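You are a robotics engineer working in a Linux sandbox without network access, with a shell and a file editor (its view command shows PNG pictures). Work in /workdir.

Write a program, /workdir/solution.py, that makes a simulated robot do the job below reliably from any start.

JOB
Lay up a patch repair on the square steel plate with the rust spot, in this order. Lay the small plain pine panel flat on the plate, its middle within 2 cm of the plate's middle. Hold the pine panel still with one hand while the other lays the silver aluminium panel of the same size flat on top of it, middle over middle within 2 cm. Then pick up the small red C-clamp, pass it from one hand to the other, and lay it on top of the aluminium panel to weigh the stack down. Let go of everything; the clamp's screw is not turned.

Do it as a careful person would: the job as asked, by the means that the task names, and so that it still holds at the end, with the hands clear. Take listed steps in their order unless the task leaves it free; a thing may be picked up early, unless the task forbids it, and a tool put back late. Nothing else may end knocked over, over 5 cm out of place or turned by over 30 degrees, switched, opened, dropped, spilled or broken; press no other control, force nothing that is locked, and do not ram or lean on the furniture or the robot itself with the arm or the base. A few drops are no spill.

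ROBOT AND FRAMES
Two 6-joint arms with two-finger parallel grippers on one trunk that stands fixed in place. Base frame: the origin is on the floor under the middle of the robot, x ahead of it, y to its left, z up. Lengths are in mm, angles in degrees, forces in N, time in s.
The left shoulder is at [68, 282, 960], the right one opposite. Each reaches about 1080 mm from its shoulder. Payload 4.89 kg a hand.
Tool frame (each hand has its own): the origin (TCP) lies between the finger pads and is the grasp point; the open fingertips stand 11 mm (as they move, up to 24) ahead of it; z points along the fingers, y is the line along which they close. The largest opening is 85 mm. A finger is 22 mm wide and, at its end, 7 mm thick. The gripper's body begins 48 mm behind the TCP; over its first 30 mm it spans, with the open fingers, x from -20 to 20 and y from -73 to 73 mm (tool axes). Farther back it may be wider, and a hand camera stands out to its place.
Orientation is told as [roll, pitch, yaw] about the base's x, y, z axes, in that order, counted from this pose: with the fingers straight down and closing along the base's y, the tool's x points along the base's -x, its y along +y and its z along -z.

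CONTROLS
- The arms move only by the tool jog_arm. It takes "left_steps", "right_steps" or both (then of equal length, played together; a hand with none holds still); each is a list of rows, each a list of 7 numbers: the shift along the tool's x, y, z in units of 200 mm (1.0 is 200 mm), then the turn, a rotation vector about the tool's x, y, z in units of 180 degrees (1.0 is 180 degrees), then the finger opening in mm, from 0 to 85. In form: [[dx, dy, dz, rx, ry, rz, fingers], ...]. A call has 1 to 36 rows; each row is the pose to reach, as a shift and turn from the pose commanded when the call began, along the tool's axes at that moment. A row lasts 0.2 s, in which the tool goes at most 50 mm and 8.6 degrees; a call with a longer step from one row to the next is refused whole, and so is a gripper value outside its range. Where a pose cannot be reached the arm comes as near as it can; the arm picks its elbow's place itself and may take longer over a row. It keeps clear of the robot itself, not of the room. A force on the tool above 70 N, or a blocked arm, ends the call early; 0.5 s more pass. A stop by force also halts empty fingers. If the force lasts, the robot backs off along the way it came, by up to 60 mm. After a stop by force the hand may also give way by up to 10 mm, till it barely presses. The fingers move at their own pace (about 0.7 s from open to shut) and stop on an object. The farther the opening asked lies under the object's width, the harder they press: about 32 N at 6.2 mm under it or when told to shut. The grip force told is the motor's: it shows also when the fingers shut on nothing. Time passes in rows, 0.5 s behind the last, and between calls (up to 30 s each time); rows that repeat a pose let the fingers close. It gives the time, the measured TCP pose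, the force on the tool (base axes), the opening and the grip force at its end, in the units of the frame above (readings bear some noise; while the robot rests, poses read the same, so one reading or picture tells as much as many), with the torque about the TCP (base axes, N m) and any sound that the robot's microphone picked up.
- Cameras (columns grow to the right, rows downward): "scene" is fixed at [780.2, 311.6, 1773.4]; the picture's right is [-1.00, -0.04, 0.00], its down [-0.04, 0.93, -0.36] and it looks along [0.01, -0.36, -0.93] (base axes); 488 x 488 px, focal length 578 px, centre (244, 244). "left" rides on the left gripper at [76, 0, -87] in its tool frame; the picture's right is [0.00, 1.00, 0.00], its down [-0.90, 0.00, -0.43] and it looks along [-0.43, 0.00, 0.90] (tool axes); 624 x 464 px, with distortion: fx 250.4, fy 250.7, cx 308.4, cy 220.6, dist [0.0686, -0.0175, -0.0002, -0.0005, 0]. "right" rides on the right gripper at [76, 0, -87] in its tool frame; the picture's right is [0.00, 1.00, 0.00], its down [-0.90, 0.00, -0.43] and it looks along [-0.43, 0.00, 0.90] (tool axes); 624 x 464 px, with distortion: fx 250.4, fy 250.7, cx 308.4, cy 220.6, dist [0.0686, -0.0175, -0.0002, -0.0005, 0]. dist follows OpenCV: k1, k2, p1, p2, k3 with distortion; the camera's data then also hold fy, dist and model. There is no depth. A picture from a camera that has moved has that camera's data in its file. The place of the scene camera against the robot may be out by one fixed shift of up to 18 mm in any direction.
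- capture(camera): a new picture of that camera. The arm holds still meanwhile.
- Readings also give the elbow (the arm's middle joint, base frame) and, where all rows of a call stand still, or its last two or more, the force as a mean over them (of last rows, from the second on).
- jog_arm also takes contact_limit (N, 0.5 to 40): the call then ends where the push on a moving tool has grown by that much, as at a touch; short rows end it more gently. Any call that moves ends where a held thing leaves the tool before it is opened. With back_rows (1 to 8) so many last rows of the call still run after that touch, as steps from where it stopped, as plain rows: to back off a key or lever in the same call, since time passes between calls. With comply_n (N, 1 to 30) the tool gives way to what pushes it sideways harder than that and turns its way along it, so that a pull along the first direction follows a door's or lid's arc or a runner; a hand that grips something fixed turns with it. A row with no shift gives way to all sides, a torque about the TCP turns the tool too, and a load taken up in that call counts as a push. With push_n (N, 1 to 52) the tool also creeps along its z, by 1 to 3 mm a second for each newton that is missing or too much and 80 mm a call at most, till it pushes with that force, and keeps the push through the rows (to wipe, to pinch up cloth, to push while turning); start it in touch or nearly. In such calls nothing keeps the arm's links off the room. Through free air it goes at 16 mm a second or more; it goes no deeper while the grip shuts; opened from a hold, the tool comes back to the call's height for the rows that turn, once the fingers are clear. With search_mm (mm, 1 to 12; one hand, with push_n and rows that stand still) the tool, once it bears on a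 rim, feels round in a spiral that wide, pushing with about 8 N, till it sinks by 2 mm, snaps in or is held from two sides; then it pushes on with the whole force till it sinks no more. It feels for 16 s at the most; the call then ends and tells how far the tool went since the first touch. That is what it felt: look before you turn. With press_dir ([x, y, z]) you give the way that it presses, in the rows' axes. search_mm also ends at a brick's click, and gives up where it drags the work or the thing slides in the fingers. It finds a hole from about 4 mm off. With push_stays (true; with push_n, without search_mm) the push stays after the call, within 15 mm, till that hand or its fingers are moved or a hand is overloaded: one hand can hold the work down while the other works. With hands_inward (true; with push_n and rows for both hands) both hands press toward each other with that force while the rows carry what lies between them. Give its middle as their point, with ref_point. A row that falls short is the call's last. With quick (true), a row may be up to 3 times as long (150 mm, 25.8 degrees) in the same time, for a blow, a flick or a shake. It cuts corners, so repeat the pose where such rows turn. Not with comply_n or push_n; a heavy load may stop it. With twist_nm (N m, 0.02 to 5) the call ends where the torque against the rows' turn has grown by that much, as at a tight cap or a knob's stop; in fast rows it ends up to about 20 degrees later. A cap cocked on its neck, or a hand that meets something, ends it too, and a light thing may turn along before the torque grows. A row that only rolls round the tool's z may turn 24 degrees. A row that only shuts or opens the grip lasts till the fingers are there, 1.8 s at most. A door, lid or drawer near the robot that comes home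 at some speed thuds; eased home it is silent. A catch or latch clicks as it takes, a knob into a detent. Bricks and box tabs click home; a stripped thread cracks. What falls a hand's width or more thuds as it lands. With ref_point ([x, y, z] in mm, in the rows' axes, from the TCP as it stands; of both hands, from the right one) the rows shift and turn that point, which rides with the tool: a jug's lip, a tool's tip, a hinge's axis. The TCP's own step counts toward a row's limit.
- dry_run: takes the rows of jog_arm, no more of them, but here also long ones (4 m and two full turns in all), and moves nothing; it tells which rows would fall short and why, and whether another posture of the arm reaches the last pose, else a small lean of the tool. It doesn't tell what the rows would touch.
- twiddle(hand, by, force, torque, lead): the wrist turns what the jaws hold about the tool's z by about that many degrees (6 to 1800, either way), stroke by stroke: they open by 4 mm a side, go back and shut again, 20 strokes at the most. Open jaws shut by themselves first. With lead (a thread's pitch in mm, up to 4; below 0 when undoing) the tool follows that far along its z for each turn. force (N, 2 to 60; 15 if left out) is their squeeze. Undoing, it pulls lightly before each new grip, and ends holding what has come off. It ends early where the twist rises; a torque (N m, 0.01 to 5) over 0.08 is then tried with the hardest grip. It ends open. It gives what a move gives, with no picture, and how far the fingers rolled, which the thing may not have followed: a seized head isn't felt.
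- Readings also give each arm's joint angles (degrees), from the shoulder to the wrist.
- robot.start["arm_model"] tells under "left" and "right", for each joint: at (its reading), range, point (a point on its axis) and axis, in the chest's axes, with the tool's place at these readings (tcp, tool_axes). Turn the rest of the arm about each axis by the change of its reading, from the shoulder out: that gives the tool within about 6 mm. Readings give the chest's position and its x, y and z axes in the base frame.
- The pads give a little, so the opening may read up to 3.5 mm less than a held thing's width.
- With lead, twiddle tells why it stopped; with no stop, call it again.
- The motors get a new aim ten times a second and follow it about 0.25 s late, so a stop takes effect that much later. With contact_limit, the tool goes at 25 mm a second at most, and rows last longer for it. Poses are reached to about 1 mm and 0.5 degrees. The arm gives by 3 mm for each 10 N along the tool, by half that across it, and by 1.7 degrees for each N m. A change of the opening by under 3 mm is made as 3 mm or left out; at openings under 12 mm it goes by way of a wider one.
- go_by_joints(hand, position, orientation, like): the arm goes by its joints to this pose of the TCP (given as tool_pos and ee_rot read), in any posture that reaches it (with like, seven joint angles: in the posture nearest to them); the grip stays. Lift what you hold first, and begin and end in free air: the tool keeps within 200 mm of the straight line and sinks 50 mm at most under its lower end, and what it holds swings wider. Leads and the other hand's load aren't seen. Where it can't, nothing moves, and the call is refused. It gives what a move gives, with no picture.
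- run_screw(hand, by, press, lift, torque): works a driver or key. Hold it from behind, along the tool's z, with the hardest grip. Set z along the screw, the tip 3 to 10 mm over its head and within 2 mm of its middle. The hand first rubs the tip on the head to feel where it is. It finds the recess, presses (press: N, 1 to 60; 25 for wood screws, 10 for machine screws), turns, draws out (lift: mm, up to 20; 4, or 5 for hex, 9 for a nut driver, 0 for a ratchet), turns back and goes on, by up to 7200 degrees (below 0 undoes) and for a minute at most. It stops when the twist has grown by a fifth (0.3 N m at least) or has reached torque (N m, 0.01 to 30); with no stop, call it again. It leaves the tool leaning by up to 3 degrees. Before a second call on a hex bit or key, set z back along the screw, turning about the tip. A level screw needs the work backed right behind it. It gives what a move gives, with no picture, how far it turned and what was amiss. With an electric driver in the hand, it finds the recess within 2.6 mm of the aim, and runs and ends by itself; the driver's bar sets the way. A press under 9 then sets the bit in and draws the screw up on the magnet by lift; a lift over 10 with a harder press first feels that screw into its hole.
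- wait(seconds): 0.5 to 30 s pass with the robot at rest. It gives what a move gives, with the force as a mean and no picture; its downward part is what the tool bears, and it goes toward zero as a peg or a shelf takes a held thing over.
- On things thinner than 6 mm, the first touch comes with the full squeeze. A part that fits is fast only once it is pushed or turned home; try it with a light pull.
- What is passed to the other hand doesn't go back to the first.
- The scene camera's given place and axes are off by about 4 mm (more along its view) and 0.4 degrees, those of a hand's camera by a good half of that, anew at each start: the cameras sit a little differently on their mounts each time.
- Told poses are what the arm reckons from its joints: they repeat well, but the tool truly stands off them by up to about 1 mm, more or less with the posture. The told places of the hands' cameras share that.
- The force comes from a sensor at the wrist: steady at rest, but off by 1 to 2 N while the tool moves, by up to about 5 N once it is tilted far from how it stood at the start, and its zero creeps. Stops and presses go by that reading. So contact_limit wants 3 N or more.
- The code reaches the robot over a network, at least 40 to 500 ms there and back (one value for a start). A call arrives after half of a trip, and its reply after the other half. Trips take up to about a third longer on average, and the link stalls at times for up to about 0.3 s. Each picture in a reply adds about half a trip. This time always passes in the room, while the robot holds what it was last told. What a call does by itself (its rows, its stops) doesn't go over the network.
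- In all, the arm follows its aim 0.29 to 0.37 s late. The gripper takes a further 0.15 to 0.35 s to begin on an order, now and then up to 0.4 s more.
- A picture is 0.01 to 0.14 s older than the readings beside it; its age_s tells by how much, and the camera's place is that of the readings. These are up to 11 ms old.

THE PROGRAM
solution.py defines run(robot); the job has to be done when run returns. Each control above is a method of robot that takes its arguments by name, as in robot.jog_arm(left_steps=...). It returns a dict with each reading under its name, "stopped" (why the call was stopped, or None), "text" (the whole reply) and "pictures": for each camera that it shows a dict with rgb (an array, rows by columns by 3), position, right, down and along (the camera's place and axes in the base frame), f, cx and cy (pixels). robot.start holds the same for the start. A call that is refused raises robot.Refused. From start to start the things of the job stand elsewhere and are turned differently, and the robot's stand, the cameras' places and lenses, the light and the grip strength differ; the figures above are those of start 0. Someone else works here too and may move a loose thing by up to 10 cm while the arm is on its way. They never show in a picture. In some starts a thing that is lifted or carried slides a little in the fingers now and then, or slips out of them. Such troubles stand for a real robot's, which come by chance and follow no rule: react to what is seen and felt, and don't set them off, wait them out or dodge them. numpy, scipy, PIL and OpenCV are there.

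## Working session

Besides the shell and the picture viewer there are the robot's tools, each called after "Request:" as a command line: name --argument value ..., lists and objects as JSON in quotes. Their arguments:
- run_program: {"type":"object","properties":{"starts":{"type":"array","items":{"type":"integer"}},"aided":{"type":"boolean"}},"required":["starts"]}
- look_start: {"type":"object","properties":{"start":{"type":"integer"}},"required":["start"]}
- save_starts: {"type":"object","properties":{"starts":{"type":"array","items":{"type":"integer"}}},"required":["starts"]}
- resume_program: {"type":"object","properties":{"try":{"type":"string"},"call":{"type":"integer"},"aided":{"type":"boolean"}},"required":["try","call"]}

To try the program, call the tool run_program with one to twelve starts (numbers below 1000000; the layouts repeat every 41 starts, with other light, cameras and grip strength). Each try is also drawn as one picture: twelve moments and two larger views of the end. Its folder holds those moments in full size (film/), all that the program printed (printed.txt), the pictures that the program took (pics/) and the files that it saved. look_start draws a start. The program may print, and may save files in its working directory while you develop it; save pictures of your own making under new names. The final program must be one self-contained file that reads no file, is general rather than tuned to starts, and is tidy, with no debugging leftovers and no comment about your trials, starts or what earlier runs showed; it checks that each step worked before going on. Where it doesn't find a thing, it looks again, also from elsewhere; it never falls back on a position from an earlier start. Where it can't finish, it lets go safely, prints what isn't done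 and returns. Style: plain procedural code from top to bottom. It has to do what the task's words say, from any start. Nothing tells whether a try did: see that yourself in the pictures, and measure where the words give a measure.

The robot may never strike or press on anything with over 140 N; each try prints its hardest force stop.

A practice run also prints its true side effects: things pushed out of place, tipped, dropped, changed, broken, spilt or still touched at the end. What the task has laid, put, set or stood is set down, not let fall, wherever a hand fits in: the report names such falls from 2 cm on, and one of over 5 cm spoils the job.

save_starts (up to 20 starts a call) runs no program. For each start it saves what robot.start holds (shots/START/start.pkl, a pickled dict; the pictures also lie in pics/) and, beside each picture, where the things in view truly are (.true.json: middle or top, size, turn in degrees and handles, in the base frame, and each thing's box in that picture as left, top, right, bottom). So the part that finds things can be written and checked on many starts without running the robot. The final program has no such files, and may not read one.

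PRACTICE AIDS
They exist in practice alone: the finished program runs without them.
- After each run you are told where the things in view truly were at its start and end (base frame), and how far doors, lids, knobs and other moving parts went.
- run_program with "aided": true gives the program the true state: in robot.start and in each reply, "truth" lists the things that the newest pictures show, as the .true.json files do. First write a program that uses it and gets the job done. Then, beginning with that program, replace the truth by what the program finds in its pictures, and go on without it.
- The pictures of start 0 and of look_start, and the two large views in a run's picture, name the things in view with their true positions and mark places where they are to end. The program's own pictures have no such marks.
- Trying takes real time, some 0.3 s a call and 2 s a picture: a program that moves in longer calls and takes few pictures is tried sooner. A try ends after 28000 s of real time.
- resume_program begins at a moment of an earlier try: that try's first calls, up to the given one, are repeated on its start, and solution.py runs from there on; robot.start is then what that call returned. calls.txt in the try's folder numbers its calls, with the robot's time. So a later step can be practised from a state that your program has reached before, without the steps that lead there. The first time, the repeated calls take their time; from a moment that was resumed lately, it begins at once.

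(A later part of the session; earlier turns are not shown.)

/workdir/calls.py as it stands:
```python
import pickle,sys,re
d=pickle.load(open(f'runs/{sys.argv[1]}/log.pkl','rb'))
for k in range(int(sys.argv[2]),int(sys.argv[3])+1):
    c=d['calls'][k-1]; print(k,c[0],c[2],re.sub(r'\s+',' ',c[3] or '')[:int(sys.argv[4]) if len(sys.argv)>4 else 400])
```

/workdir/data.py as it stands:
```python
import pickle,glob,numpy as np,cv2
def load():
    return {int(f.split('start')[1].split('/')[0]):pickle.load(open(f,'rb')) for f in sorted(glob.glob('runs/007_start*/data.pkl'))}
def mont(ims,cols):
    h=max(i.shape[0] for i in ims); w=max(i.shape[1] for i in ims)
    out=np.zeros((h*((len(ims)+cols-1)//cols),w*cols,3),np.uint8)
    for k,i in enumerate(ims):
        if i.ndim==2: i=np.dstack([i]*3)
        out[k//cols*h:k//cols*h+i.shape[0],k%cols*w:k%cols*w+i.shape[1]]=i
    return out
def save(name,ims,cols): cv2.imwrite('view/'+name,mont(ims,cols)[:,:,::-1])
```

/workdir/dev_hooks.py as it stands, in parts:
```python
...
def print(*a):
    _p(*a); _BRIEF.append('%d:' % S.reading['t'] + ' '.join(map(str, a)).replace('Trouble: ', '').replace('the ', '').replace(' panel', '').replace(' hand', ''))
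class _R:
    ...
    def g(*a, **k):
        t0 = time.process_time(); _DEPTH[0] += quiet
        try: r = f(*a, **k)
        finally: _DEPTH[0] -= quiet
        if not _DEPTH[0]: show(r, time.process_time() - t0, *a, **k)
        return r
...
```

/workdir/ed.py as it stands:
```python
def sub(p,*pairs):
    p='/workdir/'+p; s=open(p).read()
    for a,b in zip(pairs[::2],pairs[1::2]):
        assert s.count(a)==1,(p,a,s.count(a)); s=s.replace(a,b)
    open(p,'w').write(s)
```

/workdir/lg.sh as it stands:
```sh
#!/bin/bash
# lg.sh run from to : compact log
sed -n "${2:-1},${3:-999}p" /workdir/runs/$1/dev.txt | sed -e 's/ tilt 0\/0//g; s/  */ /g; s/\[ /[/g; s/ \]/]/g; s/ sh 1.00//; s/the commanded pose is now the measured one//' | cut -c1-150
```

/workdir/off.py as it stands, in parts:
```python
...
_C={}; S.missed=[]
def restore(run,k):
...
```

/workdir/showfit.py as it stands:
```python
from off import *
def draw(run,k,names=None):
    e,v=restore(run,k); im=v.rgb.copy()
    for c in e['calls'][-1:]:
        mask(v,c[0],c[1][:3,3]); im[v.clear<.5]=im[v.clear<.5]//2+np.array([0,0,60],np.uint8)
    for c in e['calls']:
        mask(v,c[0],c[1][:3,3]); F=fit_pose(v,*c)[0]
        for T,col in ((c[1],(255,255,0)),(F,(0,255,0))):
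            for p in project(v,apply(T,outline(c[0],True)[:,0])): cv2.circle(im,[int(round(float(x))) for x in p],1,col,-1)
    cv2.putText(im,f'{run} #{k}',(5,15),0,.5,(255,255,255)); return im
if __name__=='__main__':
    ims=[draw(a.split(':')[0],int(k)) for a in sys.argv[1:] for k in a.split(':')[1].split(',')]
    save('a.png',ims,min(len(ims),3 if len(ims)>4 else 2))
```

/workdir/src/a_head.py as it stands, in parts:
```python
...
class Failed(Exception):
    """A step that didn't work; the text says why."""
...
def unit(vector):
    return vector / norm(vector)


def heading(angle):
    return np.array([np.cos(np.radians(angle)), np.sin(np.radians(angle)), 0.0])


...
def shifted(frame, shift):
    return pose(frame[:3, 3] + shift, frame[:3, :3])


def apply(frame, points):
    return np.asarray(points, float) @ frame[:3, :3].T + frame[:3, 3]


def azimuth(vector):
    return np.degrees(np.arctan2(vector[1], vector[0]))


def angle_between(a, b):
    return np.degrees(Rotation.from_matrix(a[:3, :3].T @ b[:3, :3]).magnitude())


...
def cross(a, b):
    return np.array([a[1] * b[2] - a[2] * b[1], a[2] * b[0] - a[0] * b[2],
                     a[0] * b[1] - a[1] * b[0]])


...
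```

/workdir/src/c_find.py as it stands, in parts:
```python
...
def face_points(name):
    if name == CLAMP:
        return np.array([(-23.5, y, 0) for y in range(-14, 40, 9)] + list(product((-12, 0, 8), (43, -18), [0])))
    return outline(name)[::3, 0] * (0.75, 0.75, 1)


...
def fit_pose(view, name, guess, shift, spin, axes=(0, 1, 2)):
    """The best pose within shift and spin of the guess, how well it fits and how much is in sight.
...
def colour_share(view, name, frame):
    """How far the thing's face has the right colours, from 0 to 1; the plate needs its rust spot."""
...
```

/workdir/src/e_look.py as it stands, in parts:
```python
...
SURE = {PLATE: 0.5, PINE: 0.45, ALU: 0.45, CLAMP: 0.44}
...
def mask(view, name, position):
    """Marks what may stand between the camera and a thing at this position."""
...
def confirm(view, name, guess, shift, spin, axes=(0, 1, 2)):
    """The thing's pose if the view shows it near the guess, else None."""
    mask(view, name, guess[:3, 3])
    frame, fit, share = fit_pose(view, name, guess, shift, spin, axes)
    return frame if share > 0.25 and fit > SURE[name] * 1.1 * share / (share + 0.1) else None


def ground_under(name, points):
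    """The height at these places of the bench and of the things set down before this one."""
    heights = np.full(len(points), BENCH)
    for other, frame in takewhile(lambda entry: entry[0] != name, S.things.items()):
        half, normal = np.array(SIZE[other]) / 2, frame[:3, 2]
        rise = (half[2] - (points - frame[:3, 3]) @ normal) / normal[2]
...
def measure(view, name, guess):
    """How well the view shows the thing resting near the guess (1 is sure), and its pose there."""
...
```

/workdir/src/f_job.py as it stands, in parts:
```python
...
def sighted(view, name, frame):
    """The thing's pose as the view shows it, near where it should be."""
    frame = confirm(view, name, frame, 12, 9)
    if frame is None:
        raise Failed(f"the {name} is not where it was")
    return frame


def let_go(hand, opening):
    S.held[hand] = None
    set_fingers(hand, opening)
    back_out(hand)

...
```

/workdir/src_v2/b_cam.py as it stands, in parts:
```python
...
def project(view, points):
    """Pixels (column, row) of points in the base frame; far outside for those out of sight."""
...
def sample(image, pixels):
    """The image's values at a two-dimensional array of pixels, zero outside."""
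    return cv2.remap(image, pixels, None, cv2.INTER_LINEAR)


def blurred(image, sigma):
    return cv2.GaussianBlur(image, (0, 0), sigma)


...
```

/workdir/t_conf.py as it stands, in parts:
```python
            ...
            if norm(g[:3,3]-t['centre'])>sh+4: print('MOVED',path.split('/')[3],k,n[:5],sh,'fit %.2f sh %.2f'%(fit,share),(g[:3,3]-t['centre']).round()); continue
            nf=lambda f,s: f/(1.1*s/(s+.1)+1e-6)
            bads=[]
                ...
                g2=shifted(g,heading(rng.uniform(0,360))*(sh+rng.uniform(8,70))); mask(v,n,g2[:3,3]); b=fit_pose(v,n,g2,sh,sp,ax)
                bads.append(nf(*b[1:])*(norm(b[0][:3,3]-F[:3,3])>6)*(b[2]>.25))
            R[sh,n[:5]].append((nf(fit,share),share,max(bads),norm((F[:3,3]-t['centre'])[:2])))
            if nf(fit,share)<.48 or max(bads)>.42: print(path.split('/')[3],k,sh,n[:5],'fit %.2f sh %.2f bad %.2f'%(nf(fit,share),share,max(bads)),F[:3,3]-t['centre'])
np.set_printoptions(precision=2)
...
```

```bash
cd /workdir; python3 - <<'E'
from ed import sub
sub('src/e_look.py','''    """The thing's pose if the view shows it near the guess, else None."""
    mask(view, name, guess[:3, 3])
    frame, fit, share = fit_pose(view, name, guess, shift, spin, axes)
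    return frame if share > 0.25 and fit > SURE[name] * 1.1 * share / (share + 0.1) else None
''','''    """The thing's pose if the view shows it near the guess, else None.

    A poorer fit will do where the thing shows just where it was expected.
    """
    mask(view, name, guess[:3, 3])
    frame, fit, share = fit_pose(view, name, guess, shift, spin, axes)
    ray = unit(guess[:3, 3] - view.frame[:3, 3])
    off = norm(cross(frame[:3, 3] - guess[:3, 3], ray)) + angle_between(frame, guess) / 2
    needed = SURE[name] - max(0, 0.12 - off / 50)
    return frame if share > 0.25 and fit > needed * 1.1 * share / (share + 0.1) else None
''')
sub('src/f_job.py','''    """The thing's pose as the view shows it, near where it should be."""
    frame = confirm(view, name, frame, 12, 9)
    if frame is None:
        raise Failed(f"the {name} is not where it was")
    return frame
''','''    """The thing's pose as the view shows it, near where it should be.

    The flatter the view, the less it is trusted about the thing's distance.
    """
    seen = confirm(view, name, frame, 12, 9)
    if seen is None:
        raise Failed(f"the {name} is not where it was")
    ray = frame[:3, 3] - view.frame[:3, 3]
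    away, doubt = heading(azimuth(ray)), min(5, 1.6 * np.hypot(*ray[:2]) / abs(ray[2]))
    return shifted(seen, -np.clip((seen - frame)[:3, 3] @ away, -doubt, doubt) * away)
''')
sub('t_conf.py',"nf=lambda f,s: f/(1.1*s/(s+.1)+1e-6)","nf=lambda F,g,f,s: f/(1.1*s/(s+.1)+1e-6)+max(0,.12-(norm(cross(F[:3,3]-g[:3,3],unit(g[:3,3]-v.frame[:3,3])))+angle_between(F,g)/2)/50)",
"nf(*b[1:])","nf(b[0],g2,*b[1:])","R[sh,n[:5]].append((nf(fit,share)","R[sh,n[:5]].append((nf(F,g,fit,share)","if nf(fit,share)<.48 or max(bads)>.42","if nf(F,g,fit,share)<.5 or max(bads)>.5","%(nf(fit,share),share","%(nf(F,g,fit,share),share")
E
python3 t_conf.py 014 017 019 | grep -v MOVED; ./build.sh dev
```

```text
019_start3 29 6 clamp fit 0.67 sh 0.86 bad 0.53 [-2.1  3.9 -2.5]
(6, 'alumi') 14 fit [0.69 0.73 0.84] share 0.83 bad [0.36 0.45 0.48] err 1.5 3.7
(6, 'clamp') 13 fit [0.56 0.56 0.68] share 0.79 bad [0.29 0.46 0.53] err 2.6 6.2
(6, 'pine ') 16 fit [0.58 0.64 0.76] share 0.33 bad [0.33 0.43 0.46] err 1.7 3.2
(12, 'alumi') 20 fit [0.65 0.66 0.74] share 0.49 bad [0.32 0.37 0.4 ] err 0.7 1.7
(12, 'clamp') 13 fit [0.57 0.58 0.67] share 0.84 bad [0.21 0.39 0.49] err 1.9 3.5
(12, 'pine ') 20 fit [0.51 0.54 0.72] share 0.31 bad [0.32 0.38 0.39] err 1.7 4.1
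(12, 'steel') 9 fit [0.67 0.71 0.77] share 0.46 bad [0.38 0.43 0.48] err 1.4 2.2
1407 solution.py
```

Request:
run_program --starts '[82,84,86,88,89,90,91,92,93,94,95,96]' --aided true

```text
start 82: the program ran to its end; ended at 271 s after 146 calls; force stops 0; side effects: none; picture: runs/020_start82/film.png
truly, at the start (base frame, mm): pine cleat middle [790.0, -144.0, 820.0], turned 0.0 degrees; hitch plate middle [833.0, -11.0, 816.0], turned 166.0 degrees; aluminium spacer middle [1055.0, -77.0, 820.0], turned 0.0 degrees; C-clamp middle [802.0, 182.0, 818.0], turned 62.0 degrees
truly, at the end (base frame, mm): pine cleat middle [835.0, -12.0, 832.0], turned -80.0 degrees; hitch plate middle [833.0, -11.0, 816.0], turned 166.0 degrees; aluminium spacer middle [838.0, -24.0, 852.0], turned 100.0 degrees; C-clamp middle [845.0, -30.0, 870.0], turned 12.0 degrees; pipe coupling middle [875.0, 380.0, 832.0], turned -107.0 degrees
truly, parts that move: soldering station switch turns from 0 (shut) to 50 (open) degrees: -0 at the start, -0 to -0 on the way, -0 at the end
107:aluminium slipped out of right. 142:aluminium slipped out of right. 267:The stack is laid up. | cpu 40 pics 46

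start 84: the program ran to its end; ended at 241 s after 126 calls; force stops 0; side effects: none; picture: runs/020_start84/film.png
truly, at the start (base frame, mm): pine cleat middle [808.0, -355.0, 820.0], turned 0.0 degrees; hitch plate middle [847.0, -11.0, 816.0], turned -147.0 degrees; aluminium spacer middle [861.0, -153.0, 820.0], turned 0.0 degrees; C-clamp middle [744.0, 254.0, 818.0], turned 4.0 degrees; pipe coupling middle [825.0, 380.0, 832.0], turned -107.0 degrees; screw assortment box middle [955.0, 174.0, 855.0], turned 8.0 degrees
truly, at the end (base frame, mm): pine cleat middle [847.0, -12.0, 832.0], turned 90.0 degrees; hitch plate middle [847.0, -11.0, 816.0], turned -147.0 degrees; aluminium spacer middle [847.0, -26.0, 852.0], turned 90.0 degrees; C-clamp middle [843.0, -19.0, 870.0], turned 179.0 degrees; pipe coupling middle [825.0, 380.0, 832.0], turned -107.0 degrees; screw assortment box middle [955.0, 174.0, 855.0], turned 8.0 degrees
truly, parts that move: soldering station switch turns from 0 (shut) to 50 (open) degrees: -0 at the start, -0 to -0 on the way, -0 at the end; grinding wheel turns from 0 (shut) to 360 (open) degrees: 0 at the start, 0 to 0 on the way, 0 at the end
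71:pine moved as came. 237:The stack is laid up. | cpu 45 pics 41

start 86: the program ran to its end; ended at 271 s after 127 calls; force stops 0; side effects: none; picture: runs/020_start86/film.png
truly, at the start (base frame, mm): pine cleat middle [799.0, -295.0, 820.0], turned 0.0 degrees; hitch plate middle [795.0, -57.0, 816.0], turned -82.0 degrees; aluminium spacer middle [913.0, -272.0, 820.0], turned 0.0 degrees; C-clamp middle [772.0, 257.0, 818.0], turned 104.0 degrees
truly, at the end (base frame, mm): pine cleat middle [796.0, -58.0, 832.0], turned 180.0 degrees; hitch plate middle [795.0, -57.0, 816.0], turned -82.0 degrees; aluminium spacer middle [811.0, -58.0, 852.0], turned 179.0 degrees; C-clamp middle [805.0, -65.0, 870.0], turned -90.0 degrees; pipe coupling middle [825.0, 380.0, 832.0], turned -107.0 degrees; screw assortment box middle [955.0, 174.0, 855.0], turned 8.0 degrees
truly, parts that move: soldering station switch turns from 0 (shut) to 50 (open) degrees: -0 at the start, -0 to -0 on the way, -0 at the end; grinding wheel turns from 0 (shut) to 360 (open) degrees: 0 at the start, 0 to 0 on the way, 0 at the end; oil cupboard door turns from 0 (shut) to 110 (open) degrees: 0 at the start, 0 to 0 on the way, 0 at the end
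78:something was in right's way. 266:The stack is laid up. | cpu 45 pics 40

start 88: the program ran to its end; ended at 279 s after 128 calls; force stops 0; side effects: none; picture: runs/020_start88/film.png
truly, at the start (base frame, mm): pine cleat middle [848.0, -391.0, 820.0], turned 0.0 degrees; hitch plate middle [731.0, 0.0, 816.0], turned -92.0 degrees; aluminium spacer middle [684.0, -142.0, 820.0], turned 0.0 degrees; C-clamp middle [674.0, 316.0, 818.0], turned 29.0 degrees; pipe coupling middle [775.0, 330.0, 832.0], turned -107.0 degrees
truly, at the end (base frame, mm): pine cleat middle [731.0, 0.0, 832.0], turned 0.0 degrees; hitch plate middle [731.0, 0.0, 816.0], turned -92.0 degrees; aluminium spacer middle [747.0, 1.0, 852.0], turned -180.0 degrees; C-clamp middle [755.0, 6.0, 870.0], turned 90.0 degrees; pipe coupling middle [775.0, 330.0, 832.0], turned -107.0 degrees; shade cloth roll middle [885.0, 580.0, 1023.0], turned 5.0 degrees; quench tray middle [775.0, 635.0, 832.0], turned 8.0 degrees; screw assortment box middle [905.0, 124.0, 855.0], turned 8.0 degrees
truly, parts that move: grinding wheel turns from 0 (shut) to 360 (open) degrees: 0 at the start, 0 to 0 on the way, 0 at the end; soldering station switch turns from 0 (shut) to 50 (open) degrees: -0 at the start, -0 to -0 on the way, -0 at the end; grey stone grinder switch turns from 0 (shut) to 50 (open) degrees: -0 at the start, -0 to -0 on the way, -0 at the end
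114:aluminium moved as came. 274:The stack is laid up. | cpu 46 pics 41

start 89: the program ran to its end; ended at 301 s after 136 calls; force stops 0; side effects: none; picture: runs/020_start89/film.png
truly, at the start (base frame, mm): pine cleat middle [766.0, -169.0, 820.0], turned 0.0 degrees; hitch plate middle [787.0, 29.0, 816.0], turned 110.0 degrees; aluminium spacer middle [826.0, -387.0, 820.0], turned 0.0 degrees; C-clamp middle [806.0, 264.0, 818.0], turned 0.0 degrees
truly, at the end (base frame, mm): pine cleat middle [788.0, 28.0, 832.0], turned 0.0 degrees; hitch plate middle [787.0, 29.0, 816.0], turned 110.0 degrees; aluminium spacer middle [803.0, 29.0, 852.0], turned 180.0 degrees; C-clamp middle [818.0, 35.0, 870.0], turned 90.0 degrees; pipe coupling middle [825.0, 430.0, 832.0], turned -107.0 degrees; screw assortment box middle [955.0, 224.0, 855.0], turned 8.0 degrees
truly, parts that move: soldering station switch turns from 0 (shut) to 50 (open) degrees: -0 at the start, -0 to -0 on the way, -0 at the end; fishing cupboard door turns from 0 (shut) to 110 (open) degrees: 0 at the start, 0 to 0 on the way, 0 at the end
122:aluminium slipped out of right. 296:The stack is laid up. | cpu 40 pics 41

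start 90: the program ran to its end; ended at 417 s after 209 calls; force stops 0; side effects: none; picture: runs/020_start90/film.png
truly, at the start (base frame, mm): pine cleat middle [954.0, -336.0, 820.0], turned 0.0 degrees; hitch plate middle [829.0, -10.0, 816.0], turned -37.0 degrees; aluminium spacer middle [787.0, -293.0, 820.0], turned 0.0 degrees; C-clamp middle [792.0, 293.0, 818.0], turned 3.0 degrees; pipe coupling middle [875.0, 380.0, 832.0], turned -107.0 degrees; screw assortment box middle [1005.0, 174.0, 855.0], turned 8.0 degrees
truly, at the end (base frame, mm): pine cleat middle [829.0, -10.0, 832.0], turned 79.0 degrees; hitch plate middle [829.0, -10.0, 816.0], turned -37.0 degrees; aluminium spacer middle [825.0, -23.0, 852.0], turned 79.0 degrees; C-clamp middle [822.0, -14.0, 870.0], turned 169.0 degrees; pipe coupling middle [875.0, 380.0, 832.0], turned -107.0 degrees
truly, parts that move: soldering station switch turns from 0 (shut) to 50 (open) degrees: -0 at the start, -0 to -0 on the way, -0 at the end; grinding wheel turns from 0 (shut) to 360 (open) degrees: 0 at the start, 0 to 0 on the way, 0 at the end; grey stone grinder switch turns from 0 (shut) to 50 (open) degrees: -0 at the start, -0 to -0 on the way, -0 at the end
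128:pine moved as came. 184:pine moved as came. 238:aluminium slipped out of right. 276:aluminium slipped out of right. 412:The stack is laid up. | cpu 47 pics 64

start 91: the program ran to its end; ended at 318 s after 171 calls; force stops 0; side effects: none; picture: runs/020_start91/film.png
truly, at the start (base frame, mm): pine cleat middle [819.0, -231.0, 820.0], turned 0.0 degrees; hitch plate middle [753.0, 10.0, 816.0], turned -102.0 degrees; aluminium spacer middle [716.0, -341.0, 820.0], turned 0.0 degrees; C-clamp middle [668.0, 321.0, 818.0], turned 19.0 degrees; pipe coupling middle [775.0, 430.0, 832.0], turned -107.0 degrees; screw assortment box middle [905.0, 224.0, 855.0], turned 8.0 degrees; drill battery A middle [975.0, -420.0, 838.0], turned -90.0 degrees; drill battery B middle [975.0, -515.0, 838.0], turned -90.0 degrees
truly, at the end (base frame, mm): pine cleat middle [753.0, 10.0, 832.0], turned 0.0 degrees; hitch plate middle [753.0, 10.0, 816.0], turned -102.0 degrees; aluminium spacer middle [767.0, 10.0, 852.0], turned -180.0 degrees; C-clamp middle [773.0, 16.0, 870.0], turned 90.0 degrees; pipe coupling middle [775.0, 430.0, 832.0], turned -107.0 degrees; screw assortment box middle [905.0, 224.0, 855.0], turned 8.0 degrees
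truly, parts that move: soldering station switch turns from 0 (shut) to 50 (open) degrees: -0 at the start, -0 to -0 on the way, -0 at the end; grinding wheel turns from 0 (shut) to 360 (open) degrees: 0 at the start, 0 to 0 on the way, 0 at the end; fishing cupboard door turns from 0 (shut) to 110 (open) degrees: 0 at the start, 0 to 0 on the way, 0 at the end
73:pine moved as came. 110:pine slipped out of right. 144:pine slipped out of right. 314:The stack is laid up. | cpu 59 pics 54

start 92: the program ran to its end; ended at 462 s after 226 calls; force stops 0; side effects: none; picture: runs/020_start92/film.png
truly, at the start (base frame, mm): pine cleat middle [944.0, -402.0, 820.0], turned 0.0 degrees; hitch plate middle [870.0, -87.0, 816.0], turned -178.0 degrees; aluminium spacer middle [919.0, -202.0, 820.0], turned 0.0 degrees; C-clamp middle [804.0, 157.0, 818.0], turned 62.0 degrees
truly, at the end (base frame, mm): pine cleat middle [870.0, -88.0, 832.0], turned 101.0 degrees; hitch plate middle [870.0, -87.0, 816.0], turned -178.0 degrees; aluminium spacer middle [850.0, -280.0, 820.0], turned 101.0 degrees; C-clamp middle [804.0, 157.0, 818.0], turned 62.0 degrees; pipe coupling middle [875.0, 330.0, 832.0], turned -107.0 degrees
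truly, parts that move: soldering station switch turns from 0 (shut) to 50 (open) degrees: -0 at the start, -0 to -0 on the way, -0 at the end; grinding wheel turns from 0 (shut) to 360 (open) degrees: 0 at the start, 0 to 0 on the way, 0 at the end
131:something was in left's way. 173:The pine doesn't lie well on steel plate. 239:pine moved as came. 305:pine moved as came. 372:pine moved as came. 441:pine moved as came. 461:Not done: aluminium isn't laid. 461:Not done: clamp isn't laid. | cpu 54 pics 69

start 93: the program ran to its end; ended at 684 s after 191 calls; force stops 0; side effects: none; picture: runs/020_start93/film.png
truly, at the start (base frame, mm): pine cleat middle [690.0, 71.0, 820.0], turned 0.0 degrees; hitch plate middle [1024.0, 33.0, 816.0], turned -30.0 degrees; aluminium spacer middle [731.0, -255.0, 820.0], turned 0.0 degrees; C-clamp middle [701.0, 249.0, 818.0], turned -151.0 degrees; pipe coupling middle [775.0, 430.0, 832.0], turned -107.0 degrees; screw assortment box middle [905.0, 224.0, 855.0], turned 8.0 degrees; terminal board middle [980.0, -120.0, 824.0], turned -90.0 degrees; drill battery A middle [975.0, -420.0, 838.0], turned -90.0 degrees; soldering iron middle [1095.0, -266.0, 860.0], turned -90.0 degrees; soldering station switch middle [1060.0, -134.0, 853.0], turned to -0.0 degrees (shut 0.0, open 50.0); drill battery B middle [975.0, -515.0, 838.0], turned -90.0 degrees
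truly, at the end (base frame, mm): pine cleat middle [1009.0, 29.0, 832.0], turned 30.0 degrees; hitch plate middle [1024.0, 33.0, 816.0], turned -30.0 degrees; aluminium spacer middle [731.0, -255.0, 820.0], turned 0.0 degrees; C-clamp middle [701.0, 249.0, 818.0], turned -151.0 degrees; pipe coupling middle [775.0, 430.0, 832.0], turned -107.0 degrees; screw assortment box middle [905.0, 224.0, 855.0], turned 8.0 degrees; shade cloth roll middle [885.0, 680.0, 1023.0], turned 5.0 degrees
truly, parts that move: soldering station switch turns from 0 (shut) to 50 (open) degrees: -0 at the start, -0 to -0 on the way, -0 at the end; grinding wheel turns from 0 (shut) to 360 (open) degrees: 0 at the start, 0 to 0 on the way, 0 at the end; cell tester probe turns from 0 (shut) to 90 (open) degrees: 0.1 at the start, 0.1 to 0.1 on the way, 0.1 at the end; arbor press ram slides from 0 (shut) to 52 (open) mm: -0 at the start, -0 to -0 on the way, -0 at the end; pulley bushing slides from 0 (shut) to 14 (open) mm: 0 at the start, 0 to 0 on the way, 0 at the end
233:pine is not to be found. 391:pine is not to be found. 537:pine is not to be found. 673:pine is not to be found. 683:Not done: aluminium isn't laid. 683:Not done: clamp isn't laid. | cpu 398 pics 84

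start 94: the program ran to its end; ended at 341 s after 186 calls; force stops 0; side effects: none; picture: runs/020_start94/film.png
truly, at the start (base frame, mm): pine cleat middle [848.0, -470.0, 820.0], turned 0.0 degrees; hitch plate middle [789.0, -255.0, 816.0], turned 26.0 degrees; aluminium spacer middle [768.0, -393.0, 820.0], turned 0.0 degrees; C-clamp middle [728.0, 88.0, 818.0], turned -56.0 degrees
truly, at the end (base frame, mm): pine cleat middle [787.0, -255.0, 832.0], turned -100.0 degrees; hitch plate middle [789.0, -255.0, 816.0], turned 26.0 degrees; aluminium spacer middle [783.0, -268.0, 852.0], turned 79.0 degrees; C-clamp middle [779.0, -261.0, 870.0], turned 169.0 degrees
truly, parts that move: grinding wheel turns from 0 (shut) to 360 (open) degrees: 0 at the start, 0 to 0 on the way, 0 at the end; soldering station switch turns from 0 (shut) to 50 (open) degrees: -0 at the start, -0 to -0 on the way, -0 at the end
77:pine slipped out of right. 114:pine slipped out of right. 150:pine slipped out of right. 214:aluminium slipped out of right. 337:The stack is laid up. | cpu 48 pics 58

start 95: the program ran to its end; ended at 258 s after 137 calls; force stops 0; side effects: none; picture: runs/020_start95/film.png
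truly, at the start (base frame, mm): pine cleat middle [861.0, -192.0, 820.0], turned 0.0 degrees; hitch plate middle [832.0, -52.0, 816.0], turned 108.0 degrees; aluminium spacer middle [894.0, -304.0, 820.0], turned 0.0 degrees; C-clamp middle [771.0, 290.0, 818.0], turned 38.0 degrees; pipe coupling middle [825.0, 430.0, 832.0], turned -107.0 degrees; screw assortment box middle [955.0, 224.0, 855.0], turned 8.0 degrees
truly, at the end (base frame, mm): pine cleat middle [833.0, -52.0, 832.0], turned -80.0 degrees; hitch plate middle [832.0, -52.0, 816.0], turned 108.0 degrees; aluminium spacer middle [835.0, -65.0, 852.0], turned 100.0 degrees; C-clamp middle [842.0, -73.0, 870.0], turned 11.0 degrees; pipe coupling middle [825.0, 430.0, 832.0], turned -107.0 degrees; screw assortment box middle [955.0, 224.0, 855.0], turned 8.0 degrees
truly, parts that move: soldering station switch turns from 0 (shut) to 50 (open) degrees: -0 at the start, -0 to -0 on the way, -0 at the end; grinding wheel turns from 0 (shut) to 360 (open) degrees: 0 at the start, 0 to 0 on the way, 0 at the end; oil cupboard door turns from 0 (shut) to 110 (open) degrees: 0 at the start, 0 to 0 on the way, 0 at the end
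115:pine moved as came. 254:The stack is laid up. | cpu 39 pics 42

start 96: the program ran to its end; ended at 307 s after 135 calls; force stops 0; side effects: none; picture: runs/020_start96/film.png
truly, at the start (base frame, mm): pine cleat middle [694.0, -203.0, 820.0], turned 0.0 degrees; hitch plate middle [934.0, -6.0, 816.0], turned -66.0 degrees; aluminium spacer middle [725.0, -363.0, 820.0], turned 0.0 degrees; C-clamp middle [744.0, 267.0, 818.0], turned -16.0 degrees; pipe coupling middle [775.0, 380.0, 832.0], turned -107.0 degrees; screw assortment box middle [905.0, 174.0, 855.0], turned 8.0 degrees
truly, at the end (base frame, mm): pine cleat middle [870.0, 5.0, 832.0], turned 179.0 degrees; hitch plate middle [870.0, 3.0, 816.0], turned -67.0 degrees; aluminium spacer middle [882.0, 6.0, 852.0], turned 179.0 degrees; C-clamp middle [890.0, 11.0, 870.0], turned 89.0 degrees; pipe coupling middle [775.0, 380.0, 832.0], turned -107.0 degrees; screw assortment box middle [905.0, 174.0, 855.0], turned 8.0 degrees; shade cloth roll middle [885.0, 630.0, 1023.0], turned 5.0 degrees
truly, parts that move: grinding wheel turns from 0 (shut) to 360 (open) degrees: 0 at the start, 0 to 0 on the way, 0 at the end; soldering station switch turns from 0 (shut) to 50 (open) degrees: -0 at the start, -0 to -0 on the way, -0 at the end; grey stone grinder switch turns from 0 (shut) to 50 (open) degrees: -0 at the start, -0 to -0 on the way, -0 at the end
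97:pine slipped out of right. 302:The stack is laid up. | cpu 56 pics 42
```

```bash
cd /workdir; ./lg.sh 020_start92 11 62; echo; ./lg.sh 020_start93 3 32
```

```text
plan_pine cost 0.7 1s
 #13 right fit12 pine fit 0.62 moved 0.4/0.2 err [-0.4 0.6 0.] yaw 0.2 
 in right (az 0 tilt 9 at [941. -401. 834.]) off [-0.3 0.3 -0.1] t 79 call 35
 #14 right fit6 pine fit 0.67 sh 0.91 moved 2.5/0.0 err [1.1 0.6 -2.1] yaw 0.2 
 closed right pine 55.9 24.1 [0.3 -0.2 0.2]
 #15 right SEAT pine fit 0.54 sh 0.80 moved 1.1/0.2 err [0.1 2.5 -2.6] yaw 0.0 | before 0.57 err [0.1 1.5 -2.2] yaw 0.0
 #15 right fit12 steel fit 0.60 sh 0.66 moved 1.6/0.2 err [-0.5 1.5 0.] yaw 0.2 
 #16 right SEAT pine fit 0.50 sh 0.80 moved 0.8/0.4 err [0.3 2.4 -1.8] yaw -0.0 | before 0.44 err [0.3 1.6 -2.1] yaw -0.0
 release right (az 89 tilt 9 at [869. -89. 845.]) [-0.3 0. -0.3] [-0.6 -0.3 0.1] other [0.4 0.5 0.] call 44
 #17 right measure pine q 1.40 moved 1.2 err [-0.6 0.6 0.] yaw 0.2
 #18 right fit12 alumi fit 0.66 moved 0.5/0.2 err [-0.6 0.3 0.] yaw 0.2 
 in right (az 0 tilt 9 at [916. -202. 834.]) off [0.3 -0.3 0.2] t 111 call 52
 #19 right fit6 alumi fit 0.68 sh 0.91 moved 2.3/0.0 err [1. 0.5 -1.9] yaw 0.2 
 closed right alumi 55.9 24.6 [0.4 -0.7 0.4]
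 #20 left fit12 pine fit 0.58 moved 3.1/0.2 err [-0.3 -2.5 0.] yaw -0.0 
Trouble: something was in the left hand's way.
 #21 right SEAT alumi fit 0.67 sh 0.81 moved 1.0/0.0 err [-0.4 2.3 -2.5] yaw 0.0 | before 0.68 err [-0.4 1.4 -2.2] yaw 0.0
 #22 right SEAT alumi fit 0.69 sh 0.80 moved 0.8/0.4 err [-0.3 1.9 -2.1] yaw -0.1 | before 0.68 err [-0.3 1.2 -1.9] yaw -0.1
 release right (az 91 tilt 10 at [850. -281. 834.]) [-0. 0.8 -0.1] [-0.9 0.1 -2.5] other [0.1 0. 0.1] call 68
 #23 right measure steel q 1.30 moved 1.1 err [0.4 -0.2 0.] yaw 0.2
 #24 right measure alumi q 1.52 moved 0.3 err [0.2 0.2 0.] yaw 0.1
 #25 right measure pine q 0.70 moved 9.0 err [-32.5 -2.2 0.] yaw 6.0
 #25 right candidates pine 8 5.2s err [-0.4 -0.1 0.] yaw 0.6
 #26 right measure pine q 1.36 moved 0.0 err [-0.4 -0.1 0.] yaw 0.6
 #27 left measure clamp q 1.39 moved 0.5 err [1.6 0.7 0.] yaw 1.2
The pine panel doesn't lie well on the steel plate.
plan_pine cost 1.0 2s
 #28 right fit12 pine fit 0.65 moved 0.0/0.0 err [-0.4 -0.1 0.] yaw 0.6 
 in right (az 90 tilt -20 at [899. -98. 846.]) off [-0.5 -0.3 -0.2] t 189 call 87
 #29 right fit6 pine fit 0.71 sh 0.98 moved 3.5/0.2 err [-0.3 -0.9 -3.4] yaw 0.8 
 closed right pine 55.9 23.1 [-1.6 0.1 1.1]
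 #30 right SEAT pine fit 0.65 sh 0.82 moved 1.6/0.4 err [-0.5 -0.8 -3.] yaw -0.7 tilt 0/1 | before 0.47 err [-0.2 -2.2 -2.5] yaw -0.7
 #30 right fit12 steel fit 0.61 sh 0.61 moved 0.6/0.4 err [-0.1 -0.6 0.] yaw 0.6 
 #31 right SEAT pine fit 0.64 sh 0.82 moved 0.4/1.5 err [-0.1 -0.5 -2.4] yaw -0.7 tilt 0/1 | before 0.66 err [-0.1 -0.2 -2.7] yaw -0.7
 release right (az 100 tilt -19 at [871. -93. 847.]) [-0.2 0.1 -0.2] [-2.4 0.5 0.5] other [0. 0.4 -0.3] call 96
 #32 right measure pine q 1.41 moved 1.0 err [-0.7 -0.1 0.] yaw -0.3
 #33 right fit12 alumi fit 0.65 moved 1.0/0.0 err [-0.2 1.1 0.] yaw 0.1 
 in right (az 90 tilt 0 at [850. -279. 832.]) off [-0.6 0.5 0.5] t 221 call 104
 #34 right fit6 alumi fit 0.71 sh 0.95 moved 3.3/0.0 err [-0.2 2.6 -2.5] yaw 0.1 
 closed right alumi 55.9 24.2 [-0.4 0.2 0.5]
 #35 left fit12 pine fit 0.57 moved 5.1/0.0 err [0.9 -4.9 0.] yaw -0.3 
 in left (az -79 tilt 45 at [860. -36. 846.]) off [-0.2 -0.7 -1.1] t 237 call 112
 #36 left fit6 pine fit 0.42 moved 4.8/0.6 err [0.7 -1.3 -4.8] yaw 0.3 
Trouble: the pine panel moved as the hand came.
 #37 right SEAT alumi fit 0.52 sh 0.80 moved 1.0/0.0 err [0.7 3. -2.5] yaw 0.7 | before 0.58 err [0.8 2.4 -1.7] yaw 0.7
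 #38 right SEAT alumi fit 0.50 sh 0.80 moved 0.5/0.4 err [0.2 2.5 -2.4] yaw 0.7 | before 0.57 err [0.3 2.1 -2.] yaw 0.7
 release right (az 100 tilt 0 at [849. -279. 833.]) [-0.4 0.2 -0.] [-0.6 0.8 -1.9] other [-0.1 0.4 0.2] call 121
 #39 right measure steel q 1.35 moved 0.4 err [-0.6 -0.3 0.] yaw 0.3
 #40 right measure alumi q 1.52 moved 1.2 err [-0.2 -0. 0.] yaw 0.7
 #41 right measure pine q 1.41 moved 0.3 err [-0.5 -0.3 0.] yaw -0.3
 #42 left measure clamp q 1.40 moved 0.1 err [1.5 0.6 0.] yaw 0.7
 #43 right fit12 alumi fit 0.62 moved 1.0/0.0 err [-0.5 0.9 0.] yaw 0.7 

 #8 scene candidates steel 1 1.5s err [11.4 -1.7 0.] yaw 0.2
 #8 scene candidates pine 3 5.7s err [8.3 -1.7 0.] yaw 1.1
 #8 scene candidates alumi 6 5.9s err [8.1 -5.5 0.] yaw -1.1
 #8 scene candidates clamp 3 6.9s err [8.3 -0.7 0.] yaw -0.6
 #9 right measure steel q 1.37 moved 13.4 err [-1.8 0.2 0.] yaw -0.3
 #10 left measure clamp q 1.43 moved 8.9 err [-0.5 -0.2 0.] yaw -0.3
 #11 right measure alumi q 1.56 moved 10.4 err [-0.5 0.2 0.] yaw 0.2
 #12 left measure pine q 1.53 moved 7.6 err [1. 0.7 0.] yaw -0.2
plan_pine cost 23.7 5s
 #13 right fit12 pine fit 0.52 moved 3.7/0.0 err [-2.7 0.7 0.] yaw -0.2 
 in right (az 0 tilt 40 at [672. 72. 834.]) off [-0.3 -0.2 -0.2] t 82 call 36
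 #14 right fit6 pine fit 0.48 sh 0.83 moved 2.4/0.6 err [1.1 0. -2.] yaw 0.3 
 closed right pine 56.1 30.2 [-0.4 -1.8 0.8]
 #15 right SEAT pine fit 0.68 sh 0.82 moved 14.3/15.7 err [2.1 1.9 -13.2] yaw 0.2 tilt 3/16 | before 0.38 err [0.6 0.9 1.] yaw 0.2 tilt 3/0
 #15 right fit12 steel fit 0.53 sh 0.70 moved 3.5/0.2 err [-3.5 -2.9 0.] yaw -0.5 
 #16 right SEAT pine fit 0.63 sh 0.91 moved 3.2/0.0 err [2. 1.6 -13.2] yaw -0.1 tilt 13/0 | before 0.62 err [4.6 3.1 -12.1] yaw -0.1 tilt 13/0
 release right (az 29 tilt 55 at [990. 18. 854.]) [-1. 0.5 -0.6] [1.9 -1.3 0.3] other [-0.2 -0.6 0.1] call 45
 #17 right measure pine q 0.45 moved 7.0 err [-1.6 0.2 0.] yaw -0.5
 #17 right candidates pine 4 5.7s err [195. -417.8 -12.] yaw -75.3
 #18 scene candidates pine 4 5.5s err [10.9 -2.3 0.] yaw 1.5
 #19 right measure pine q 0.45 moved 13.6 err [-2.4 0.6 0.] yaw -0.4
 #19 right candidates pine 2 5.9s err [193.7 -415. -12.] yaw -75.0
 #20 right measure pine q 0.30 moved 31.0 err [-4.7 -365.6 -12.] yaw -22.6
 #20 right candidates pine 6 5.6s err [77.3 -677.7 -12.] yaw -32.2
 #21 right measure pine q 0.97 moved 11.4 err [76.2 -689.1 -12.] yaw -30.0
 #21 right candidates pine 3 5.8s err [128. -687.2 -12.] yaw -28.6
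 #22 right candidates pine 9 5.6s err [117.9 -649.6 -12.] yaw 4.0
 #23 right measure pine q 0.64 moved 10.7 err [124.3 -658.2 -12.] yaw 10.8
 #23 right candidates pine 4 5.3s err [128.2 -686.1 -12.] yaw -29.4
 #24 right measure pine q 0.91 moved 2.0 err [127.3 -687.9 -12.] yaw -28.3
```

```bash
cd /workdir; python3 showfit.py 020_start92:20,36 020_start93:15,16,17,21; python3 calls.py 020_start92 58 62 330
```

```text
58 capture {'camera': 'left'} 
59 jog_arm {} t: 124.9 left_tool_pos: [867.8, -7.2, 917.5] left_ee_rot: [-0.1, -35.1, -89.7] left_force: [-2.1, 0.8, 0.3] left_wrist_torque: [-0.05, -0.26, 0.17] left_finger_gap: 65.4 left_grasp_force: 0.1 left_joint angles: [10.6, 58.8, 0.0, 42.6, 108.9, 55.6, -76.8] left_elbow: [416.0, 346.0, 1180.1] right_tool_pos: [845.3, -241.5, 905.3] r
60 jog_arm {'contact_limit': 6} t: 129.0 left_tool_pos: [868.7, -32.7, 853.9] left_ee_rot: [0.0, -35.1, -89.7] left_force: [-1.9, 0.8, 0.3] left_wrist_torque: [-0.03, -0.23, 0.18] left_finger_gap: 65.4 left_grasp_force: 0.1 left_joint angles: [12.3, 63.8, 0.0, 42.6, 115.2, 55.8, -74.7] left_elbow: [431.0, 332.0, 1148.0] right_tool_pos: [845.3, -241.6, 905.3] r
61 jog_arm {} t: 131.2 left_tool_pos: [868.3, -3.5, 924.5] left_ee_rot: [-0.1, -35.1, -89.7] left_force: [-1.5, 0.7, 0.0] left_wrist_torque: [-0.04, -0.17, 0.11] left_finger_gap: 65.4 left_grasp_force: 0.1 left_joint angles: [10.4, 58.3, 0.0, 42.5, 108.1, 55.6, -77.0] left_elbow: [413.9, 347.9, 1183.2] right_tool_pos: [845.3, -241.6, 905.2] r
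62 jog_arm {} t: 134.9 left_tool_pos: [591.1, 341.6, 1059.4] left_ee_rot: [-0.3, -0.2, -0.2] left_force: [0.1, 0.3, 0.4] left_wrist_torque: [-0.04, -0.01, -0.01] left_finger_gap: 65.4 left_grasp_force: 0.0 left_joint angles: [-6.2, 4.8, 0.0, 97.3, 102.3, 89.7, -6.4] left_elbow: [95.9, 417.2, 1384.1] right_tool_pos: [845.4, -241.4, 905.2] righ
```

View /workdir/view/a.png

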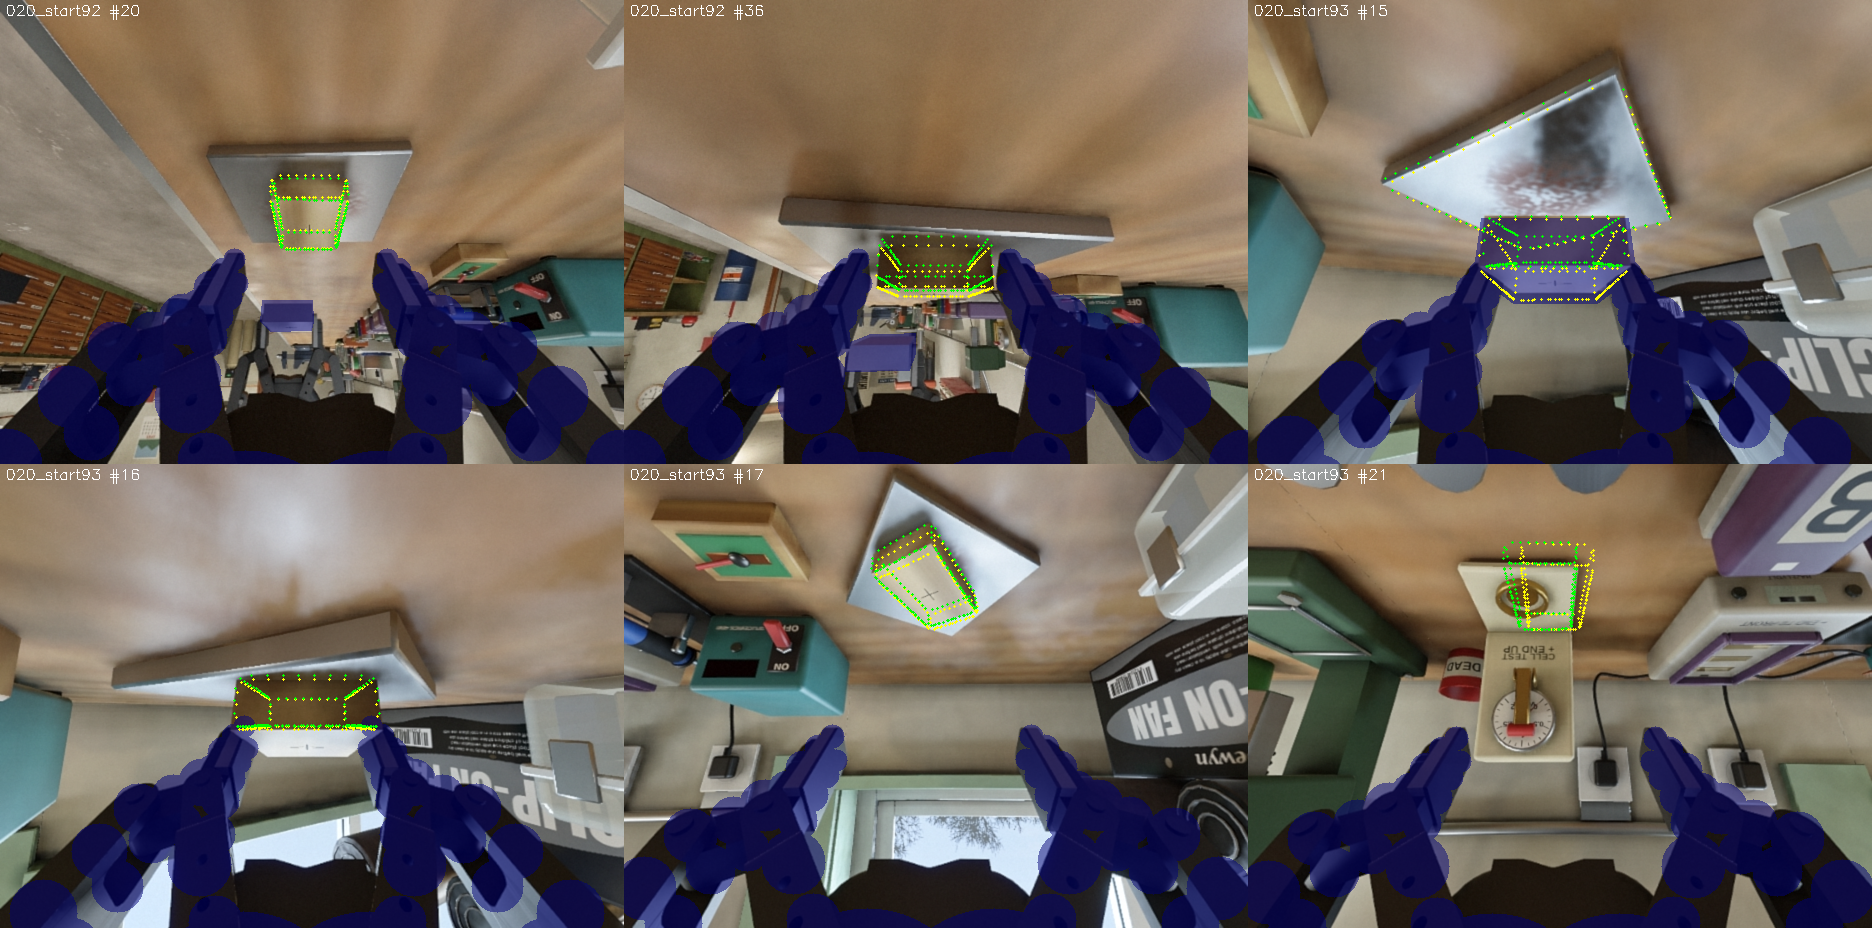

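```bash
cd /workdir; cat > t_meas.py <<'E'
from off import *
import collections, off
R=collections.defaultdict(list)
for run in sys.argv[1:]:
  for path in sorted(glob.glob(f'/workdir/runs/{run}*/log.pkl')):
    restore(path,0)
    for k in range(len(off._C[path][0])):
        e,v=restore(path,k)
        if e['cam']=='scene': continue
        for n,g,sh,sp,ax in e['calls'][:1]:
            t=e['truth'].get(n)
            if t is None or sh!=24 or norm(g[:3,3]-t['centre'])>22: continue
            q,F=measure(v,n,g); cs=colour_share(v,n,F)
            col=np.median(sample(blurred(v.colours,1.5),project(v,apply(F,[face_points(n)])))[0],axis=0)
            R[n[:5]].append((q,q/min(1,.3+2.2*cs),cs,norm(F[:3,3]-t['centre']),*col))
            if q<1.15 or cs<.4: print(path.split('/')[3],k,n[:5],'q %.2f cs %.2f'%(q,cs),F[:3,3]-t['centre'],'%.2f %.2f %.2f'%tuple(col))
np.set_printoptions(precision=2)
for k,a in sorted(R.items()):
    a=np.array(a); print(k,len(a)); print(np.percentile(a,[0,5,50,100],axis=0))
E
(python3 t_meas.py 019 020 > /tmp/m.txt &  python3 t_conf.py 020 > /tmp/c.txt; wait); cat /tmp/m.txt /tmp/c.txt
```

```text
019_start5 17 pine  q 1.18 cs 0.32 [-0.1 -0.6  0. ] 1.90 0.13 0.03
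020_start93 17 pine  q 0.45 cs 0.02 [-1.6  0.2  0. ] 1.91 0.08 0.01
020_start93 19 pine  q 0.45 cs 0.02 [-2.4  0.6  0. ] 1.89 0.08 0.01
020_start93 34 pine  q 0.45 cs 0.01 [ 3.3 -0.   0. ] 1.87 0.08 0.01
020_start93 37 pine  q 0.45 cs 0.02 [-2.3 -0.1  0. ] 1.89 0.09 0.00
020_start93 52 pine  q 0.45 cs 0.02 [-1.7  0.3  0. ] 1.90 0.08 0.01
020_start93 54 pine  q 0.43 cs 0.01 [-2.   0.2  0. ] 1.90 0.09 0.01
020_start93 69 pine  q 0.47 cs 0.02 [-1.3  0.3  0. ] 1.92 0.08 0.01
020_start93 71 pine  q 0.45 cs 0.02 [-2.7  0.7  0. ] 1.87 0.08 0.01
020_start93 83 pine  q 0.44 cs 0.00 [2.7 0.4 0. ] 1.89 0.08 0.01
020_start96 25 pine  q 1.47 cs 0.39 [-0.8 -1.   0. ] 1.89 0.12 0.03
alumi 50
[[ 1.18  1.18  0.98  0.07  1.77 -0.12 -0.02]
 [ 1.36  1.36  1.    0.14  1.79 -0.11 -0.01]
 [ 1.52  1.52  1.    0.68  1.86 -0.08 -0.01]
 [ 1.69  1.69  1.    1.59  2.01  0.    0.01]]
clamp 54
[[ 1.31  1.31  1.    0.31  1.56  0.31 -1.06]
 [ 1.34  1.34  1.    0.63  1.61  0.34 -1.03]
 [ 1.42  1.42  1.    1.31  1.69  0.62 -0.97]
 [ 1.55  1.55  1.    3.06  1.79  0.72 -0.61]]
pine  64
[[0.43 1.18 0.   0.08 1.83 0.08 0.  ]
 [0.45 1.33 0.02 0.23 1.84 0.08 0.01]
 [1.47 1.47 1.   0.77 1.89 0.19 0.09]
 [1.63 1.63 1.   3.26 1.94 0.28 0.13]]
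steel 56
[[ 1.27  1.27  0.69  0.17  1.72 -0.11 -0.02]
 [ 1.3   1.3   0.89  0.33  1.74 -0.1  -0.02]
 [ 1.38  1.38  1.    0.76  1.82 -0.06 -0.  ]
 [ 1.48  1.48  1.    3.78  2.    0.01  0.01]]
MOVED 020_start84 14 pine  6 fit 0.21 sh 0.93 [-70.  -9.   0.]
020_start84 22 12 steel fit 0.82 sh 0.68 bad 0.54 [ 0.7 -0.2  0. ]
020_start86 21 12 steel fit 0.75 sh 0.62 bad 0.50 [-0.9 -0.7  0. ]
020_start86 27 6 pine  fit 0.59 sh 1.00 bad 0.50 [ 3.9 -0.3 -0.8]
020_start88 15 12 steel fit 0.79 sh 0.64 bad 0.61 [ 0.7 -0.3  0. ]
MOVED 020_start88 19 alumi 6 fit 0.25 sh 0.89 [-13.  85.   0.]
020_start89 35 6 clamp fit 0.67 sh 0.84 bad 0.53 [-1.6  0.3  0.3]
020_start90 21 6 pine  fit 0.34 sh 1.00 bad 0.46 [-0.9 -7.  -7.8]
020_start90 29 6 pine  fit 0.35 sh 1.00 bad 0.45 [ 0.2 -6.4 -8.4]
020_start90 51 6 pine  fit 0.58 sh 1.00 bad 0.56 [-0.  -3.4 -1. ]
MOVED 020_start91 14 pine  6 fit 0.17 sh 0.95 [ 74. -16.   0.]
020_start91 35 12 steel fit 0.77 sh 0.66 bad 0.54 [0.  0.6 0. ]
020_start92 30 12 steel fit 0.75 sh 0.61 bad 0.52 [-0.1 -0.6  0. ]
020_start92 36 6 pine  fit 0.44 sh 1.00 bad 0.46 [ 0.7 -1.3 -4.8]
020_start92 46 6 pine  fit 0.43 sh 1.00 bad 0.51 [ 0.6 -1.3 -4.9]
020_start92 56 6 pine  fit 0.41 sh 1.00 bad 0.55 [ 0.4 -2.9 -6. ]
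020_start92 66 6 pine  fit 0.39 sh 1.00 bad 0.48 [-1.1 -1.  -4.8]
020_start95 15 12 steel fit 0.79 sh 0.63 bad 0.55 [ 0.4 -0.8  0. ]
020_start95 21 6 pine  fit 0.41 sh 1.00 bad 0.47 [ 1.5 -1.8  5.4]
(6, 'alumi') 24 fit [0.72 0.8  0.85] share 0.8 bad [0.33 0.44 0.48] err 1.3 2.9
(6, 'clamp') 20 fit [0.55 0.6  0.68] share 0.84 bad [0.27 0.45 0.53] err 2.0 6.3
(6, 'pine ') 36 fit [0.34 0.41 0.72] share 0.83 bad [0.39 0.5  0.56] err 2.0 7.0
(12, 'alumi') 35 fit [0.59 0.65 0.77] share 0.48 bad [0.32 0.4  0.42] err 0.9 2.0
(12, 'clamp') 20 fit [0.54 0.6  0.68] share 0.86 bad [0.22 0.38 0.4 ] err 2.4 5.1
(12, 'pine ') 40 fit [0.59 0.61 0.73] share 1.0 bad [0.32 0.37 0.47] err 1.5 5.0
(12, 'steel') 13 fit [0.62 0.72 0.78] share 0.61 bad [0.5  0.55 0.61] err 1.3 4.5
```

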